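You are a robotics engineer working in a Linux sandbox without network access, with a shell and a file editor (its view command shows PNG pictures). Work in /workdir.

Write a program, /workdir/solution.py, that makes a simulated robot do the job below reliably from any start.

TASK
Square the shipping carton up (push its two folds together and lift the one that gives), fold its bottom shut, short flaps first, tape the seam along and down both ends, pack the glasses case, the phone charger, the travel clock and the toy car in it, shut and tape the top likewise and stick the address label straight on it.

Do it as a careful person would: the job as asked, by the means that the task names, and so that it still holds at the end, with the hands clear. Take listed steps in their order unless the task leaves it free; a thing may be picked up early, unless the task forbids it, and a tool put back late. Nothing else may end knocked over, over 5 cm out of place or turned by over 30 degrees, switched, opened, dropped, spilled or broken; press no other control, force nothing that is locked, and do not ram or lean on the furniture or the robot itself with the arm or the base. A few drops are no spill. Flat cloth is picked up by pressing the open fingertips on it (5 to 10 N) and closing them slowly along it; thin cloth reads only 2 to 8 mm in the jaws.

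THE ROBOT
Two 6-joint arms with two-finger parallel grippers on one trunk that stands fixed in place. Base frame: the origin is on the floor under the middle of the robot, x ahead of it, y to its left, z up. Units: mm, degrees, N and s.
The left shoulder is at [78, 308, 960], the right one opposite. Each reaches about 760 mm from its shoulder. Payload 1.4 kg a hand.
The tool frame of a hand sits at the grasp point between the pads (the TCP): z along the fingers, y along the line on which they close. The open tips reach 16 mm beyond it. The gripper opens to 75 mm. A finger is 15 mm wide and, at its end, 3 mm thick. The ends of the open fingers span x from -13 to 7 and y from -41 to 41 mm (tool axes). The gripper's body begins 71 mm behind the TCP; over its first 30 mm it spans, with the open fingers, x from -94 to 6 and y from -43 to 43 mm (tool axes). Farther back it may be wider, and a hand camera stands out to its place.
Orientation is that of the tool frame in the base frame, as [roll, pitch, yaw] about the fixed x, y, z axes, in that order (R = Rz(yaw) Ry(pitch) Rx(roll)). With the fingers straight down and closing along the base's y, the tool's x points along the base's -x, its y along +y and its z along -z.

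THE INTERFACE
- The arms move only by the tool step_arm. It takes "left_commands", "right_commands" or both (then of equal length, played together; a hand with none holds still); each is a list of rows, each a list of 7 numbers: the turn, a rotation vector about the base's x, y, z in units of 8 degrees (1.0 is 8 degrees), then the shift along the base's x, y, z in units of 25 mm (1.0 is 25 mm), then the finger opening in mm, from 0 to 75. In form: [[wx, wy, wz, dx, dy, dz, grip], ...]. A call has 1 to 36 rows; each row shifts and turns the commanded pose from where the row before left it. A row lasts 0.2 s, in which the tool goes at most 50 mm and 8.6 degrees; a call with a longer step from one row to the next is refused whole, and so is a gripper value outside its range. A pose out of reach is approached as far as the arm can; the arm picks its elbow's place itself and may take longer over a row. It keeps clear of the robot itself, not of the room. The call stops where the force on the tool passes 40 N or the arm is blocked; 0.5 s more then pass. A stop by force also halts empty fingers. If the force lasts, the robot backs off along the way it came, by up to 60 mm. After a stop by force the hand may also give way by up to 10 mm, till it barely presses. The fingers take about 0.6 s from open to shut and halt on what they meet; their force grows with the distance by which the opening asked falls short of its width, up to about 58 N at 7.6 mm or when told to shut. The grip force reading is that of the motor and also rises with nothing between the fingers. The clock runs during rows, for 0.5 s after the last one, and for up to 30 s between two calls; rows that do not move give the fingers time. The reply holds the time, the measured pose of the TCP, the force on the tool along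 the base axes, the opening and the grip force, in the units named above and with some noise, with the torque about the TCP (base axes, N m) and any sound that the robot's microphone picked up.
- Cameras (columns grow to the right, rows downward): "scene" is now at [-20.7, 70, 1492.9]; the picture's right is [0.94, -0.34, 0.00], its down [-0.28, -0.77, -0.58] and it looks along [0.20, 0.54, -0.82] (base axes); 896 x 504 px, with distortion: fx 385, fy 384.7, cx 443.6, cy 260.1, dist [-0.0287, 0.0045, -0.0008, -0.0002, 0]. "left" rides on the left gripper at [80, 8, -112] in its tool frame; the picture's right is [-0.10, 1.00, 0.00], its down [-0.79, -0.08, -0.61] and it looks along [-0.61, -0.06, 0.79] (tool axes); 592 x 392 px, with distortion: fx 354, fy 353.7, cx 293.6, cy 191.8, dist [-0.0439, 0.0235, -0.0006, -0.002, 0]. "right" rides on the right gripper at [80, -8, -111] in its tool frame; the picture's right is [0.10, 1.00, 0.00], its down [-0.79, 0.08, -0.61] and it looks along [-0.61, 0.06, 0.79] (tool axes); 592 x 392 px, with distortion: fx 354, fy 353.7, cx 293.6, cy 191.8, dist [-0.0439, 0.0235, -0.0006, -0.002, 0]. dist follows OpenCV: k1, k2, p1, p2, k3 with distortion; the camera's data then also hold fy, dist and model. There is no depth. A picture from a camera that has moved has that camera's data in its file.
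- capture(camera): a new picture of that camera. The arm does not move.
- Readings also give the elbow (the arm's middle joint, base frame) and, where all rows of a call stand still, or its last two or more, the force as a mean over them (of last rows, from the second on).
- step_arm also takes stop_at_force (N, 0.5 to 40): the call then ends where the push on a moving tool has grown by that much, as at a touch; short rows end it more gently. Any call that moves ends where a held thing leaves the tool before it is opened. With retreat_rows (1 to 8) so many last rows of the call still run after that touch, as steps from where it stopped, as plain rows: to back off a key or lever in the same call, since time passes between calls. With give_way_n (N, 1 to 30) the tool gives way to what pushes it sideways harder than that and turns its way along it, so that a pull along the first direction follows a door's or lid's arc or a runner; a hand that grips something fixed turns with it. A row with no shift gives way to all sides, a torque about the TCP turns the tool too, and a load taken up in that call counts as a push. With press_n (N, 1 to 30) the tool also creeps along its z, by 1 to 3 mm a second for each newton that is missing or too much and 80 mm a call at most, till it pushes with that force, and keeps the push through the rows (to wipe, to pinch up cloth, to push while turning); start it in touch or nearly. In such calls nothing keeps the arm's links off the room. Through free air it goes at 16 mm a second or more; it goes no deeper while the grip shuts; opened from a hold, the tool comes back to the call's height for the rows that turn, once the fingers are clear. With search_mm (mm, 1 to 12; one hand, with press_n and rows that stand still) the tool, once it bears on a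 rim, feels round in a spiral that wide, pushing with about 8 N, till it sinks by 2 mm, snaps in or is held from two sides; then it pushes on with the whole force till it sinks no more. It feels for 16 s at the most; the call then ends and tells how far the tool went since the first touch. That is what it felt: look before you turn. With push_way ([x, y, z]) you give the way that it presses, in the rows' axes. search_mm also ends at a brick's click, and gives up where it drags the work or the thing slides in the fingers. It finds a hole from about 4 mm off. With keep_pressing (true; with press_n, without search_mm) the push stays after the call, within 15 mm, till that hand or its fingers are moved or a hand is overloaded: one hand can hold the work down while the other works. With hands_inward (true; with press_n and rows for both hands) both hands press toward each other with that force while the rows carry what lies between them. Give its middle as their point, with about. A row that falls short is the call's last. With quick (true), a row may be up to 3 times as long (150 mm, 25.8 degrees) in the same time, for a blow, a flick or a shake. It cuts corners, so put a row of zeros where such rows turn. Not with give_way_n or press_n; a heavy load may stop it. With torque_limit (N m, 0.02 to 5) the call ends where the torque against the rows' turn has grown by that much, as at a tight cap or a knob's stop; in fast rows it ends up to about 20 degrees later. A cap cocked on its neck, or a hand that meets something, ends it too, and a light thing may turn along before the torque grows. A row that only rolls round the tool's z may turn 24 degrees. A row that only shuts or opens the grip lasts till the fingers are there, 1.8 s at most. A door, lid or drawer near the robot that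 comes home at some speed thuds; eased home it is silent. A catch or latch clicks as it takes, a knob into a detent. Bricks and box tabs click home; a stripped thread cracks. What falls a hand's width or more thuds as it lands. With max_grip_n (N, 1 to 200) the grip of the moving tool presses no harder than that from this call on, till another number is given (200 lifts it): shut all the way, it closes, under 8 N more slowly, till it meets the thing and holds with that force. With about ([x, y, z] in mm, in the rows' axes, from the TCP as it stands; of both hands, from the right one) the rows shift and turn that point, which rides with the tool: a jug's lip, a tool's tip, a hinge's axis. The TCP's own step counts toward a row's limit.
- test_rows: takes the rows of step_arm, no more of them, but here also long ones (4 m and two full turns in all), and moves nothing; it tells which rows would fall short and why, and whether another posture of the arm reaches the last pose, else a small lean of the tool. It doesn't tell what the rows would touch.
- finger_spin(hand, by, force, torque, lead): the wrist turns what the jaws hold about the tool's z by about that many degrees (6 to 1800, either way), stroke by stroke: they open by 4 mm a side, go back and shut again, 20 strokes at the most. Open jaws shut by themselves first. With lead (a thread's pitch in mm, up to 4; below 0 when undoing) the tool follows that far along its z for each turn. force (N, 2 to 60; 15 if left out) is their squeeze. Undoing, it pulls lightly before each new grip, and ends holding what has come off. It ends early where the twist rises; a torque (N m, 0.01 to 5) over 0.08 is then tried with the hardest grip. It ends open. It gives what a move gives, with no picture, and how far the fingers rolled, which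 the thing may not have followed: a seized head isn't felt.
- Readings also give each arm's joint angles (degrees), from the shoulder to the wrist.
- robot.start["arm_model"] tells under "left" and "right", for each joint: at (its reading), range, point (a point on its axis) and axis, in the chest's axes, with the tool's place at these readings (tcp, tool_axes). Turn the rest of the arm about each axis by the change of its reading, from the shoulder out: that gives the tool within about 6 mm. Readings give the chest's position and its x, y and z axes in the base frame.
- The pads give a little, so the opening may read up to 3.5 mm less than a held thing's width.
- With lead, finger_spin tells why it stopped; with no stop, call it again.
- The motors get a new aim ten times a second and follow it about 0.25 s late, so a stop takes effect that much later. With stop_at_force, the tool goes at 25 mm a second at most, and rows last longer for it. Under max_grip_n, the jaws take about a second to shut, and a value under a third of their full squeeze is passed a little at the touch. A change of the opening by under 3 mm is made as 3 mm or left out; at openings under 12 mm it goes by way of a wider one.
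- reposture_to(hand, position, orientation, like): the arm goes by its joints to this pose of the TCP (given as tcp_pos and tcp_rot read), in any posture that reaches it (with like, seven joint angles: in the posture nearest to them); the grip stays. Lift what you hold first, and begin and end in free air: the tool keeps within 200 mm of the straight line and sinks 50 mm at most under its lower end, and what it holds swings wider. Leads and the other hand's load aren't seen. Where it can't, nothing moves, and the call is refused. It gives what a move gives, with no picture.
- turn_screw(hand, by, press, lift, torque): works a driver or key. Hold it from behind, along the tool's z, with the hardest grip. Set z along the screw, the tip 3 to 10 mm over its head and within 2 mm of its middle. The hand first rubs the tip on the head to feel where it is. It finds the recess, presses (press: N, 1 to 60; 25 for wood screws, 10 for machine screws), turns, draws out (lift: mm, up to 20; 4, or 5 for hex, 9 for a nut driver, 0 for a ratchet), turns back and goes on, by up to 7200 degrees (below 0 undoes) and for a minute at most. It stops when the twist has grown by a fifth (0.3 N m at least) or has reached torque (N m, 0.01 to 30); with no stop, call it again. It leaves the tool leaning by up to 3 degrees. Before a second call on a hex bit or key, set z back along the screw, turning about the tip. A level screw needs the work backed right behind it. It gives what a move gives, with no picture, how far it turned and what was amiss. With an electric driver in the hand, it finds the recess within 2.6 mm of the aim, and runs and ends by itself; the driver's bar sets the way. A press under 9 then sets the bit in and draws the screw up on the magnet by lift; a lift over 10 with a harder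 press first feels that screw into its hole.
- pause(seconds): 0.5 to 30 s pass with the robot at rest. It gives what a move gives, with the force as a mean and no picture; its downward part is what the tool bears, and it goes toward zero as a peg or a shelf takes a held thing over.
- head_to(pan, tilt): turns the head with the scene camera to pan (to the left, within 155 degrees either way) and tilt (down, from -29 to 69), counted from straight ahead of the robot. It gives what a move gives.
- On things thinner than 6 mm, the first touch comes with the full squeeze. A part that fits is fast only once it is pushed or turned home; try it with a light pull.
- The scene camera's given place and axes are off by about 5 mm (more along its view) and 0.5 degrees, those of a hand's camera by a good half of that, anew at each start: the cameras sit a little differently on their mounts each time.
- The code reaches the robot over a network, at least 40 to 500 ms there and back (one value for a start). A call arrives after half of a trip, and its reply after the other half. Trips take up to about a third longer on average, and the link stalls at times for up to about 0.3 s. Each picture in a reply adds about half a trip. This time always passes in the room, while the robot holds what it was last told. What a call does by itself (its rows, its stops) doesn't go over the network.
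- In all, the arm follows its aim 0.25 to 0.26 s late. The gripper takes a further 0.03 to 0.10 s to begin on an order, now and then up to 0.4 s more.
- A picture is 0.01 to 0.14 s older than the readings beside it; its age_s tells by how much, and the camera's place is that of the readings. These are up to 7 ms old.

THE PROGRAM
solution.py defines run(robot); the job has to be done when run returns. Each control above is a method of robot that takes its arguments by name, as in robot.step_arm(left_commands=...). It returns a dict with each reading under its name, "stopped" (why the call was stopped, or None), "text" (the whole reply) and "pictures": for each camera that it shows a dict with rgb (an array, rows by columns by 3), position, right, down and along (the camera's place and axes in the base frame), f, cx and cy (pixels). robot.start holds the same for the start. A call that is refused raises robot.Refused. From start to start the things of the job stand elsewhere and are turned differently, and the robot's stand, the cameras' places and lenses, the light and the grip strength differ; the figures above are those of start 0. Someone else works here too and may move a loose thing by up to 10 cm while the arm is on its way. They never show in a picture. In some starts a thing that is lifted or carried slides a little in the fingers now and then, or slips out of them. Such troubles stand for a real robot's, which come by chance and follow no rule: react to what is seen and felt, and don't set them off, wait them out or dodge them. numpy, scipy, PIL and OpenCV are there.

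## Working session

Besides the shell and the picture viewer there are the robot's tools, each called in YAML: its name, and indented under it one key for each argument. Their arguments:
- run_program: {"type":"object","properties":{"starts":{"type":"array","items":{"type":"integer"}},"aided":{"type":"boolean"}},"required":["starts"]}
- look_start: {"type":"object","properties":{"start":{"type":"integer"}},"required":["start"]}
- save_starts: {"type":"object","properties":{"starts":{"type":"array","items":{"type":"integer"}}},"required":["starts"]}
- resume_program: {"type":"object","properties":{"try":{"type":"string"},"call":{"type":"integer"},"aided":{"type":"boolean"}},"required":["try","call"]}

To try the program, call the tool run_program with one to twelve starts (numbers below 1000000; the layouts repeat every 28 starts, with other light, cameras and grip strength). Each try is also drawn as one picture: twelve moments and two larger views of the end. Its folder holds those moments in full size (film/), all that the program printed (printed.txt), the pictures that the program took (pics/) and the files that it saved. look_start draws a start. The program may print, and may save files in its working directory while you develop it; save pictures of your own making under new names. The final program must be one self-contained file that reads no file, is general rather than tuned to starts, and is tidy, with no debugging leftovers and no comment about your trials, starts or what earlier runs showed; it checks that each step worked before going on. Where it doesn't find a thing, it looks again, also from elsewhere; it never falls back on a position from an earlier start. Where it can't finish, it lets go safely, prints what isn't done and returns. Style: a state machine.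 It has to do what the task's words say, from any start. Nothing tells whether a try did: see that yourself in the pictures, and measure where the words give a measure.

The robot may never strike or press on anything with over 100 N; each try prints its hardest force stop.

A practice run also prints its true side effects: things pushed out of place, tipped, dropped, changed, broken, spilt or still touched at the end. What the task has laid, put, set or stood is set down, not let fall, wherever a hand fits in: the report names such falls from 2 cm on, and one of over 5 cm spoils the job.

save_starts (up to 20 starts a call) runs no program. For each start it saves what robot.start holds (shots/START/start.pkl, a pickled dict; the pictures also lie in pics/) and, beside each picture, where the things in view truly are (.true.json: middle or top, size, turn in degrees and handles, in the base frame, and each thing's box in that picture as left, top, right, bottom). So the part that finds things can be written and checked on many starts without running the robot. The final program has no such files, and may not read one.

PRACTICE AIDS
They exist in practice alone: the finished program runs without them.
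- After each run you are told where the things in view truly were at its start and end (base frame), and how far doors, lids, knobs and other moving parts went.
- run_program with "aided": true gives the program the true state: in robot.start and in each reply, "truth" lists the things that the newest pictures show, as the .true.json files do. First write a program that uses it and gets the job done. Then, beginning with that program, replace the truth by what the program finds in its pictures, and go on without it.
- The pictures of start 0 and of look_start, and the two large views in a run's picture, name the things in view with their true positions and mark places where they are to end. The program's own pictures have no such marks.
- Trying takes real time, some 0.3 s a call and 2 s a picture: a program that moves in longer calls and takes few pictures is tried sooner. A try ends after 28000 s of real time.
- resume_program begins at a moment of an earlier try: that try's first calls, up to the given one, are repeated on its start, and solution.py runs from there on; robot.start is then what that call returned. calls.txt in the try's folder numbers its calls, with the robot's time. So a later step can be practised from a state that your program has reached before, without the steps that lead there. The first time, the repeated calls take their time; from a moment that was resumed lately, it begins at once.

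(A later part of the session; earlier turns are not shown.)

```bash
cd /workdir && wc -l src/*.py dev/*.py && ls runs | tail -20
```

```text
   181 src/a_maths.py
   395 src/b_arms.py
    80 src/c_plan.py
   266 src/d_sight.py
   240 src/e_things.py
   356 src/f_moves.py
   401 src/g_job.py
     3 src/z_run.py
    68 dev/all.py
     9 dev/build.py
    21 dev/cam.py
    12 dev/crop.py
    26 dev/e18.py
    34 dev/e22.py
    19 dev/e23.py
    15 dev/e31.py
    15 dev/e33.py
    17 dev/e36.py
    26 dev/e39.py
    20 dev/e40.py
    18 dev/e42.py
    27 dev/e48.py
    29 dev/ed.py
    12 dev/film.py
    23 dev/gunlib.py
    91 dev/hooks.py
    21 dev/k1.py
    32 dev/k10.py
    19 dev/k2.py
    12 dev/k3.py
    14 dev/k4.py
    17 dev/k5.py
    37 dev/k6.py
    29 dev/k7.py
    30 dev/k8.py
    30 dev/k9.py
   116 dev/kin.py
    27 dev/mock.py
    14 dev/mock_eyes.py
    14 dev/mont.py
   169 dev/motion.py
     5 dev/p1.py
     9 dev/p2.py
    12 dev/p3.py
     5 dev/p4.py
    12 dev/p5.py
     8 dev/pics.py
    11 dev/pk.py
    14 dev/plane.py
    42 dev/shape.py
    58 dev/surv.py
    38 dev/surv2.py
    46 dev/surv3.py
    14 dev/surv4.py
    13 dev/t1.py
    12 dev/t2.py
    10 dev/t3.py
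    11 dev/v1.py
    14 dev/v2.py
    16 dev/vk.py
    16 dev/x1.py
     7 dev/x_data.py
   122 dev/xlib.py
    48 dev/ylib.py
  3528 total
layout07.pkl
layout08.pkl
layout09.pkl
layout10.pkl
layout11.pkl
layout12.pkl
layout13.pkl
layout14.pkl
layout15.pkl
layout16.pkl
layout17.pkl
layout18.pkl
layout19.pkl
layout20.pkl
layout21.pkl
layout22.pkl
layout23.pkl
layout24.pkl
layout25.pkl
layout27.pkl
```

```bash
cd /workdir && cat src/a_maths.py src/b_arms.py
```

```text
"""Erect, tape, pack, close and label a shipping carton with two soft arms.

The file has five parts: geometry, the arms, sight, the things of the job, and the
state machine that does the job. Units are mm, degrees and N, in the base frame.
"""
import copy
import itertools
import math
from dataclasses import dataclass, field, replace
from functools import cached_property, partial

import cv2
import numpy as np
from scipy.spatial.transform import Rotation

HANDS = ('left', 'right')
SIDE = {'left': 1.0, 'right': -1.0}
OTHER = {'left': 'right', 'right': 'left'}
X, Y, Z = np.eye(3)
NONE = np.zeros(3)
TABLE_TOP = 740.0


class Setback(Exception):
    """A step did not work out; it may be tried again."""


# ---------------------------------------------------------------- geometry

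def vec(*values):
    return np.array(values, float)


def norm(v):
    return np.linalg.norm(v, axis=-1)


def unit(v):
    return v / norm(v)[..., None]


def dot(a, b):
    return (a * b).sum(axis=-1)


def cross(a, b):
    return a[..., [1, 2, 0]] * b[..., [2, 0, 1]] - a[..., [2, 0, 1]] * b[..., [1, 2, 0]]


def sin(angle):
    return np.sin(np.radians(angle))


def cos(angle):
    return np.cos(np.radians(angle))


def atan2(y, x):
    return np.degrees(np.arctan2(y, x))


def wrap(angle, period=360.0):
    return (angle + period / 2) % period - period / 2


def heading(angle):
    return X * cos(angle) + Y * sin(angle)


def bearing(v):
    return atan2(v[1], v[0])


def from_rotvec(w):
    return cv2.Rodrigues(np.radians(w))[0] if w.ndim == 1 else Rotation.from_rotvec(np.radians(w)).as_matrix()


def rotvec(R):
    return np.degrees(Rotation.from_matrix(R).as_rotvec())


def rot(axis, angle):
    return from_rotvec(unit(axis) * angle)


def axes(z, x):
    """The frame whose z is given and whose x comes nearest to the given one."""
    z, x = np.broadcast_arrays(unit(z), x)
    y = unit(cross(z, x))
    return np.stack([cross(y, z), y, z], axis=-1)


def times(R, v):
    return (R @ v[..., None])[..., 0]


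def leaning(toward, lean):
    """Downward, but for a lean toward a level direction."""
    return toward * sin(lean) - Z * cos(lean)


class Blocks:
    """Cuboids, each given by its middle, its axes and half of its sizes."""

    def __init__(self, *blocks):
        self.centre = np.array([block[0] for block in blocks], float).reshape(-1, 3)
        self.R = np.array([block[1] for block in blocks], float).reshape(-1, 3, 3)
        self.half = np.array([block[2] for block in blocks], float).reshape(-1, 3)

    def __add__(self, other):
        blocks = copy.copy(self)
        blocks.centre, blocks.R, blocks.half = (np.concatenate(pair) for pair in (
            (self.centre, other.centre), (self.R, other.R), (self.half, other.half)))
        return blocks

    def placed(self, origin, R):
        blocks = copy.copy(self)
        blocks.centre, blocks.R = origin + self.centre @ R.T, R @ self.R
        return blocks

    def local(self, points):
        flat = points @ self.R.transpose(1, 0, 2).reshape(3, -1)
        return flat.reshape(points.shape[:-1] + (-1, 3)) - np.einsum('bi,bij->bj', self.centre, self.R)

    def world(self, index, points):
        return self.centre[index] + np.einsum('nij,nj->ni', self.R[index], points)

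    def gaps(self, balls):
        """How far each ball (x, y, z, radius) is from the nearest block."""
        points = np.ascontiguousarray(balls[..., :3].reshape(-1, 3).T, np.float32)
        local = self.R.transpose(0, 2, 1).astype(np.float32) @ points
        local -= np.einsum('bi,bij->bj', self.centre, self.R)[..., None].astype(np.float32)
        beyond = np.maximum(abs(local) - self.half[..., None].astype(np.float32), 0)
        return np.sqrt((beyond ** 2).sum(axis=1).min(axis=0, initial=1e6)).reshape(balls.shape[:-1]) - balls[..., 3]

    def depths(self, origin, rays):
        """How far each ray goes till it meets a block."""
        start = self.local(origin)
        speed = self.local(origin + rays) - start + 1e-9
        near = ((-np.sign(speed) * self.half - start) / speed).max(axis=-1)
        far = ((np.sign(speed) * self.half - start) / speed).min(axis=-1)
        return np.where((near < far) & (near > 0), near, 1e5).min(axis=-1, initial=1e5)

    def edge_points(self, spacing):
        """Points along all edges: the block of each, and its place and direction in that block's axes."""
        index, points, along = [], [], []
        for b, half in enumerate(self.half):
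            for axis, signs in itertools.product(range(3), itertools.product((-1, 1), repeat=2)):
                count = round(2 * half[axis] / spacing)
                for k in range(count):
                    points.append(half * (signs[:axis] + ((2 * k + 1) / count - 1,) + signs[axis:]))
                index += [b] * count
                along += [axis] * count
        return np.array(index), np.array(points), np.eye(3)[along]

    def balls(self, spacing=30.0):
        """Tiny balls along the edges, to test these blocks against others."""
        points = self.world(*self.edge_points(spacing)[:2])
        return np.c_[points, np.zeros(len(points))]


def upright(centre, size, yaw=0.0):
    return centre, rot(Z, yaw), vec(*size) / 2


def rounded(centre, size, less):
    """A cuboid with blunt edges, as three that are each smaller along two axes."""
    return Blocks(*(upright(centre, size - less * (1 - axis)) for axis in (X, Y, Z)))


def carried(balls, p, R):
    """Balls given in a tool's axes, with the tool at one pose or many."""
    centres = p[..., None, :] + balls[:, :3] @ np.swapaxes(R, -1, -2)
    return np.concatenate([centres, np.broadcast_to(balls[:, 3:], centres.shape[:-1] + (1,))], axis=-1)


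def gaps_between(a, b):
    """For each ball of a, its distance from the nearest of b."""
    p, q = a[..., :3], b[..., :3]
    square = dot(p, p)[..., :, None] + dot(q, q)[..., None, :] - 2 * p @ np.swapaxes(q, -1, -2)
    return (np.sqrt(abs(square)) - b[..., None, :, 3]).min(axis=-1) - a[..., 3]
# ---------------------------------------------------------------- the arms

UPPER, FORE, FORE_SKEW, WRIST, HAND, CRANK, HUB = 264.0, 252.2, 13.76, 73.9, 166.5, 44.0, 20.0
Q_LOW = vec(-148, -88, 19, -88, 2, -118)
Q_HIGH = vec(173, 118, 175, 88, 178, 118)
STIFFNESS = vec(80, 80, 80, 10, 10, 10)          # N m per radian
SLACK = vec(0.2, 0.7, 0.45, 0.3, 0.4, 0.33)      # friction holds each joint back by so much
LASH = vec(0.17, 0.05, 0, 0.03, 0.05, 0)         # each link trails its motor by so much
TIP = vec(0, 0, 16)
PARKED = vec(-5, -30, 80, 50, 90, 0)

FINGER_BALLS = np.array([(2, 2, 11, 5), (-1, 3, 2, 7), (-4, 5, -10, 10), (-7, 7, -28, 13), (-28, 7, -30, 13),
                         (-10, 10, -54, 16), (-45, 10, -48, 16), (-80, 10, -58, 17)], float)
HAND_BALLS = np.array([(x, y, -88, 19) for x in (-12, -44, -76) for y in (-26, 0, 26)]
                      + [(-44, 0, -125, 32), (-44, 0, -170, 36), (80, 0, -112, 20), (45, 0, -118, 11),
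                         (18, 0, -122, 11)], float)
TRUNK = Blocks(upright((35, 0, 875), (250, 820, 40)), upright((-10, 0, 1200), (90, 90, 640)))
TABLE = Blocks(upright((500, 0, TABLE_TOP - 100), (3000, 3000, 200)))


class Chain:
    """An arm's kinematics, with the faults of its joints' zeros and of its footing."""

    def __init__(self, hand, faults=(0,) * 11):
        faults = np.array(faults, float)
        self.side = SIDE[hand]
        self.zero = faults[:6]
        self.foot = vec(60, 300 * self.side, 960) + faults[6:9]
        self.tilt = from_rotvec(vec(*faults[9:], 0))

    def joints(self, p, R):
        """The joint angles for tool poses; out of reach, the elbow's angle runs on below its range."""
        z, x = R[..., 2] @ self.tilt, R[..., 0] @ self.tilt
        c = (p - self.foot) @ self.tilt - HAND * z - CRANK * x
        radial = unit(c * (1, 1, 0))
        aside = np.degrees(np.arcsin(np.clip(dot(z, cross(Z, radial)), -1, 1)))
        pitch = atan2(dot(z, radial), z[..., 2]) % 360
        under = cos(pitch)[..., None] * radial - sin(pitch)[..., None] * Z
        roll = atan2(dot(cross(under, x), z), dot(under, x))
        out, up = dot(c, radial) - HUB - WRIST * sin(pitch), c[..., 2] - WRIST * cos(pitch)
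        span = np.hypot(out, up)
        bend = np.degrees(np.arccos(np.clip((span ** 2 - UPPER ** 2 - FORE ** 2) / (2 * UPPER * FORE), -1, 1)))
        shoulder = atan2(out, up) - atan2(FORE * sin(bend), UPPER + FORE * cos(bend))
        elbow = bend + FORE_SKEW
        return np.stack([-self.side * atan2(c[..., 1], c[..., 0]), shoulder,
                         elbow - np.maximum(0, span - UPPER - FORE), pitch - shoulder - elbow,
                         90 + self.side * aside, -self.side * roll], axis=-1) - self.zero

    def links(self, q):
        """Shoulder, elbow, wrist and the wrist's centre, the way its motor stands out, and the tool's pose."""
        swing, shoulder, elbow, wrist, aside, roll = np.moveaxis(q + self.zero, -1, 0)[..., None]
        ahead, left, up = self.tilt.T
        radial = cos(swing) * ahead - self.side * sin(swing) * left
        across = cross(up, radial)
        pitch, aside, roll = shoulder + elbow + wrist, self.side * (aside - 90), -self.side * roll
        points = [self.foot + HUB * radial]
        for length, angle in ((UPPER, shoulder), (FORE, shoulder + elbow - FORE_SKEW), (WRIST, pitch)):
            points.append(points[-1] + length * (sin(angle) * radial + cos(angle) * up))
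        under = cos(pitch) * radial - sin(pitch) * up
        z = cos(aside) * (sin(pitch) * radial + cos(pitch) * up) + sin(aside) * across
        x = cos(roll) * under + sin(roll) * cross(z, under)
        return (*points, -under, points[-1] + HAND * z + CRANK * x, np.stack([x, cross(z, x), z], axis=-1))

    def pose(self, q):
        return self.links(q)[-2:]

    def jacobian(self, q):
        """Shift (mm) and turn (rad) of the tool for a radian of each joint."""
        p, R = self.pose(q + np.vstack([np.zeros(6), np.degrees(np.eye(6) * 1e-4)]))
        turn = R[1:] @ R[0].T
        return np.c_[p[1:] - p[0], turn[:, 2, 1], turn[:, 0, 2], turn[:, 1, 0]].T / 1e-4

    def balls(self, q, grip):
        """The arm as balls (x, y, z, radius), from the fingertips back."""
        shoulder, elbow, wrist, centre, out, p, R = self.links(q)
        finger = FINGER_BALLS + vec(0, grip / 2, 0, 0)
        fingers = np.stack([finger, finger * (1, -1, 1, 1)], axis=1).reshape(-1, 4)
        rest = [(centre + 65 * out, 36), (wrist + 45 * out + 0.27 * (centre - wrist), 30)]
        rest += [(wrist + (elbow - wrist) * s, 42) for s in (0, 0.25, 0.5, 0.75, 1)]
        rest += [(elbow + (shoulder - elbow) * s, 42) for s in (0.25, 0.5)]
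        rest = np.stack([np.insert(point, 3, radius, axis=-1) for point, radius in rest], axis=-2)
        return np.concatenate([carried(np.vstack([fingers, HAND_BALLS]), p, R), rest], axis=-2)


@dataclass
class Aim:
    """Where a point of the tool is to be, and with what force it is to push there; near is what it works on."""
    point: np.ndarray
    R: np.ndarray
    at: np.ndarray = field(default_factory=NONE.copy)
    push: np.ndarray = field(default_factory=NONE.copy)
    grip: float = None
    near: Blocks = field(default_factory=Blocks)

    @property
    def tcp(self):
        return self.point - times(self.R, self.at)

    @property
    def wrench(self):
        return np.r_[self.push, cross(self.R @ self.at, self.push)]

    def by(self, shift=NONE, **changes):
        return replace(self, point=self.point + shift, **changes)


@dataclass
class Load:
    """What a hand carries, in the tool's axes; the thing as it lay, and the aims above and at that place."""
    weight: float = 0.0
    centre: np.ndarray = field(default_factory=NONE.copy)
    balls: np.ndarray = field(default_factory=lambda: np.zeros((0, 4)))
    thing: object = None
    way_back: tuple = ()


class Arm:
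    """One arm's state, and the rows that bring its soft joints to an aim."""

    def __init__(self, hand, reply):
        self.hand = hand
        self.nominal = self.chain = Chain(hand)
        self.lag = np.zeros(6)
        self.load = Load()
        self.read(reply)
        self.grip = min(75, round(self.width))
        self.forget()

    def read(self, reply):
        R = Rotation.from_euler('xyz', reply[self.hand + '_tcp_rot'], degrees=True).as_matrix()
        self.reading = (vec(*reply[self.hand + '_tcp_pos']), R)
        self.q = self.nominal.joints(*self.reading) - self.lag
        self.force = vec(*reply[self.hand + '_force'])
        self.width = reply[self.hand + '_width']

    def here(self, at=NONE):
        p, R = self.chain.pose(self.q)
        return Aim(p + R @ at, R, at)

    def joints(self, aim):
        return self.chain.joints(aim.tcp, aim.R)

    def posture(self, q):
        return Aim(*self.chain.pose(q))

    def balls(self, q, grip=None, load=None):
        balls, load = self.chain.balls(q, max(self.width, self.grip) if grip is None else grip), load or self.load
        if len(load.balls):
            balls = np.concatenate([balls, carried(load.balls, *self.chain.pose(q))], axis=-2)
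        return balls

    def forget(self):
        """After a stop the robot commands the pose that the tool has got to."""
        self.aim = self.here()
        self.way = np.zeros(6)
        self.bias = np.zeros(6)
        self.command = self.nominal.pose(self.q + self.lag + self.give(self.q, self.aim.R, np.zeros(6)))

    def give(self, q, R, wrench):
        """How far the joints yield to the load in the hand and to a push."""
        lift = Z * self.load.weight
        wrench = wrench + np.r_[lift, cross(R @ self.load.centre, lift)]
        if not wrench.any():
            return np.zeros(6)
        return np.degrees(self.chain.jacobian(q).T @ wrench / 1000 / STIFFNESS)

    def rows_needed(self, aim, step, turn):
        return max(norm(aim.tcp - self.aim.tcp) / step, norm(rotvec(aim.R @ self.aim.R.T)) / turn,
                   norm(aim.push - self.aim.push) / 2.5, 1 if aim.grip is None else 1 + abs(aim.grip - self.grip) // 7)

    def rows_to(self, aim, count):
        old, old_grip, rows = self.aim, self.grip, []
        begin, swing = old.tcp + old.R @ aim.at, rotvec(aim.R @ old.R.T)
        last = self.joints(old)
        for s in np.arange(1, count + 1) / count:
            R = from_rotvec(swing * s) @ old.R
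            q = self.chain.joints(begin + (aim.point - begin) * s - R @ aim.at, R)
            self.way = np.clip(self.way + (q - last) / 0.15, -1, 1)
            self.lag = np.clip(self.lag + q - last, -LASH, LASH)
            if aim.grip is not None:
                self.grip = old_grip + (aim.grip - old_grip) * s
            wrench = old.wrench + (aim.wrench - old.wrench) * s
            wanted = q + self.lag + self.bias + SLACK * self.way + self.give(q, R, wrench)
            rows.append(self.row_to(*self.nominal.pose(np.clip(wanted, Q_LOW, Q_HIGH))))
            last = q
        self.aim = replace(aim, grip=None)
        return rows

    def row_to(self, p, R):
        shift, swing = p - self.command[0], rotvec(R @ self.command[1].T)
        share = min(1.0, 49 / max(norm(shift), 1e-9), 8.5 / max(norm(swing), 1e-9))
        self.command = (self.command[0] + shift * share, from_rotvec(swing * share) @ self.command[1])
        return [float(value) for value in (*swing * share / 8, *shift * share / 25, np.clip(self.grip, 0, 75))]

    def correct(self):
        """Shift the command by what the joints have missed, and by their slack where they must turn back."""
        miss = self.joints(self.aim) - self.q
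        way = np.sign(miss) * (abs(miss) > 0.06)
        self.bias = np.clip(self.bias + miss * abs(way), -2.0, 2.0)
        self.way = np.where(way * self.way < 0, 0.5 * way, self.way)

    def miss(self):
        return self.here(self.aim.at).point - self.aim.point

    def lack(self):
        """By how much the push falls short, to judge by how far the tool has stayed behind."""
        way = self.aim.push / max(norm(self.aim.push), 1e-9)
        return np.clip(-dot(self.miss(), way) / 7, -1.5, 1.5)

    def is_there(self, tolerance):
        return max(norm(self.miss()), norm(rotvec(self.aim.R @ self.here().R.T))) < tolerance


def joint_room(q):
    """By how much the joint nearest to its end stays clear of it."""
    return np.minimum(q - Q_LOW, Q_HIGH - q).min(axis=-1)


def joint_line(a, b, step):
    return np.linspace(a, b, max(2, math.ceil(abs(b - a).max() / step) + 1))


def find_route(start, goal, is_free, clearance):
    """Postures between which straight moves of the joints are free; two trees grow till they meet."""
    rng = np.random.default_rng(0)
    trees = [[[start]], [[goal]]]
    for tree, reach in itertools.product(trees, (5, 8, 12, 16)):
        around = np.clip(tree[-1][-1] + reach * unit(rng.normal(size=(150, 6))), Q_LOW + 1, Q_HIGH - 1)
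        clearest = around[np.argsort(np.exp(-clearance(around) / 12).sum(axis=1))[:20]]
        tree += itertools.islice((tree[-1] + [q] for q in clearest if is_free(tree[-1][-1], q)), 1)
    for k in range(500):
        grown, other = trees[k % 2], trees[1 - k % 2]
        target = rng.dirichlet((0.6, 0.6, 0.6)) @ [start, goal, PARKED] + rng.normal(0, 5 + k / 15, 6)
        target = np.clip(target, Q_LOW + 3, Q_HIGH - 3)
        branch = min(grown, key=lambda path: norm(path[-1] - target))
        target = branch[-1] + (target - branch[-1]) * min(1, rng.uniform(8, 50) / norm(target - branch[-1]))
        if not is_free(branch[-1], target):
            continue
        grown.append(branch + [target])
        partner = min(other, key=lambda path: norm(path[-1] - target))
        if is_free(target, partner[-1]):
            path = (grown[-1] + partner[::-1])[::1 if k % 2 == 0 else -1]
            route, reached = [start], 0
            while reached < len(path) - 1:
                reached = next((j for j in range(len(path) - 1, reached + 1, -1)
                                if is_free(path[reached], path[j])), reached + 1)
                route.append(path[reached])
            return route
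    return None


class Body:
    """Both arms."""

    def __init__(self, robot):
        self.robot = robot
        self.arms = {hand: Arm(hand, robot.start) for hand in HANDS}
        self.left, self.right = self.arms.values()
        self.heard = ''

    def take(self, reply):
        for arm in self.arms.values():
            arm.read(reply)
        self.heard += ' '.join(line for line in reply['text'].split('\n') if 'heard' in line)
        return reply

    def move(self, left=None, right=None, step=30.0, turn=6.0, rest=0, **options):
        """Lead the hands through their aims, in time with each other; tell why the robot stopped, if it did."""
        paths = {self.arms[hand]: [path] if isinstance(path, Aim) else list(path)
                 for hand, path in zip(HANDS, (left, right)) if path}
        rows = {arm: [] for arm in paths}
        for k in range(max(map(len, paths.values()))):
            aims = {arm: path[min(k, len(path) - 1)] for arm, path in paths.items()}
            count = math.ceil(max(arm.rows_needed(aim, step, turn) for arm, aim in aims.items()))
            for arm, aim in aims.items():
                rows[arm] += arm.rows_to(aim, count)
        for arm in rows:
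            rows[arm] += [arm.row_to(*arm.command)] * rest
        stopped = None
        for k in range(0, len(rows[arm]), 36):
            part = {arm.hand + '_commands': rows[arm][k:k + 36] for arm in rows}
            reply = self.take(self.robot.step_arm(**part, **options))
            stopped = reply['stopped'] or ('out of reach' if 'out of reach' in reply['text'] else None)
            if stopped:
                break
        if stopped or 'stop_at_force' in options:
            for arm in self.arms.values():
                arm.forget()
        return stopped

    def go(self, **move):
        """A move that must not be stopped."""
        stopped = self.move(**move)
        if stopped:
            raise Setback(f'the arm was stopped ({stopped})')

    def settle(self, *hands, tolerance=1.2):
        """Bring hands that are in free air exactly to their aims."""
        for _ in range(4):
            astray = [self.arms[hand] for hand in hands if not self.arms[hand].is_there(tolerance)]
            if not astray:
                return
            for arm in astray:
                arm.correct()
            self.go(**{arm.hand: arm.aim for arm in astray})

    def reach(self, tolerance=1.2, step=30.0, **paths):
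        self.go(step=step, **paths)
        self.settle(*paths, tolerance=tolerance)

    def insist(self, **paths):
        """Lead hands against something that yields; each pushes the harder, the more it stays behind."""
        more = dict.fromkeys(paths, 0.0)
        for aims in zip(*paths.values()):
            for _ in range(4):
                self.go(step=7, turn=4, **{hand: aim.by(push=aim.push * (1 + more[hand] / max(norm(aim.push), 3)))
                                           for hand, aim in zip(paths, aims)})
                lacks = {hand: self.arms[hand].lack() for hand in paths}
                more = {hand: np.clip(more[hand] + lacks[hand], -2, 7) * bool(lacks[hand]) for hand in paths}
                if max(lacks.values()) < 1.2:
                    break

    def feel(self, way, **aims):
        """Press lightly on a surface at each aim; tell by how much it lies off the aim."""
        self.go(step=5, **{hand: aim.by(way * 2, push=way * 4) for hand, aim in aims.items()})
        return {hand: way * dot(self.arms[hand].here(aim.at).point - aim.point, way) for hand, aim in aims.items()}

    def set_grip(self, force=200, **openings):
        for hand, opening in openings.items():
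            self.arms[hand].grip = opening
        self.move(rest=2, max_grip_n=force, **{hand: self.arms[hand].aim for hand in openings})

    def clearance(self, obstacles, **postures):
        """For each ball of the arms at these postures, its distance from the obstacles and from the other arm."""
        balls = {hand: arm.balls(postures.get(hand, arm.q)) for hand, arm in self.arms.items()}
        return np.concatenate([np.minimum((obstacles + TABLE).gaps(balls[hand]),
                                          gaps_between(balls[hand], balls[OTHER[hand]])) for hand in postures], axis=-1)

    def route(self, obstacles, margin, **goals):
        """A free way for one hand, or a straight and free one for both, as their postures; None if there is none."""
        starts = {hand: self.arms[hand].joints(self.arms[hand].aim) for hand in goals}
        ends = {hand: self.arms[hand].joints(goal) for hand, goal in goals.items()}
        start, end = (np.concatenate(list(postures.values())) for postures in (starts, ends))
        at_start, at_end = self.clearance(obstacles, **starts), self.clearance(obstacles, **ends)

        def clearance(postures):
            return self.clearance(obstacles, **dict(zip(goals, np.hsplit(postures, len(goals)))))

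        def is_free(a, b):
            line = joint_line(a, b, 2.0)
            wanted = np.minimum(at_start + 0.5 * norm(line - start)[:, None], at_end + 0.5 * norm(line - end)[:, None])
            return bool((clearance(line) > np.minimum(wanted - 3, margin)).all())

        if is_free(start, end):
            return [start, end]
        return find_route(start, end, is_free, clearance) if len(goals) == 1 else None

    def follow(self, route, **goals):
        line = np.vstack([joint_line(a, b, 0.3) for a, b in zip(route, route[1:])])
        lines = dict(zip(goals, np.hsplit(line, len(goals))))
        poses = [self.arms[hand].chain.pose(lines[hand]) for hand in goals]
        rows = np.max([np.maximum(norm(np.diff(p, axis=0)) / 40, norm(rotvec(R[1:] @ R[:-1].transpose(0, 2, 1))) / 7.2)
                       for p, R in poses], axis=0).cumsum()
        marks = np.searchsorted(rows, np.arange(0.5, rows[-1] - 0.3))
        self.go(step=48, turn=8.4, **{hand: [*map(self.arms[hand].posture, lines[hand][marks]), goal.by(grip=None)]
                                      for hand, goal in goals.items()})

    def travel(self, obstacles, **goals):
        """Take hands to their goals through free air: together if the straight way is free, else one by one."""
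        def gap_to_other(hand):
            arm, other = self.arms[hand], self.arms[OTHER[hand]]
            return gaps_between(arm.balls(arm.joints(goals[hand])), other.balls(other.q)).min()

        singles = [{hand: goals[hand]} for hand in sorted(goals, key=gap_to_other)[::-1] if gap_to_other(hand) > 0]
        for margin, movers in itertools.product((22, 8, 0), [goals] * (len(goals) - 1) + singles):
            route = self.route(obstacles, margin, **movers)
            if route:
                self.follow(route, **movers)
                for hand in goals.keys() - movers.keys():
                    self.travel(obstacles, **{hand: goals[hand]})
                return
        raise Setback('the arm has no free way')

    def back_off(self, obstacles):
        """End all pushing, and draw each hand that is near something straight away from it."""
        for hand, arm in self.arms.items():
            here = arm.here()
            now = self.clearance(obstacles, **{hand: arm.q})
            ways = np.vstack([Z, -here.R[:, 2], unit(np.random.default_rng(0).normal(size=(80, 3)))])
            shifts = ways[:, None] * np.arange(6, 61, 6)[:, None] * (now.min() < 25)
            q = arm.joints(here.by(shifts))
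            gaps = self.clearance(obstacles, **{hand: q})
            nearer = np.minimum(gaps - np.minimum(now, 15), 0).min(axis=(1, 2))
            merit = np.minimum(gaps[:, -1], 40).mean(axis=1) + 2 * nearer + 5 * np.minimum(joint_room(q[:, -1]), 0)
            self.move(step=10, **{hand: [here, here.by(shifts[merit.argmax(), -1])]})
```

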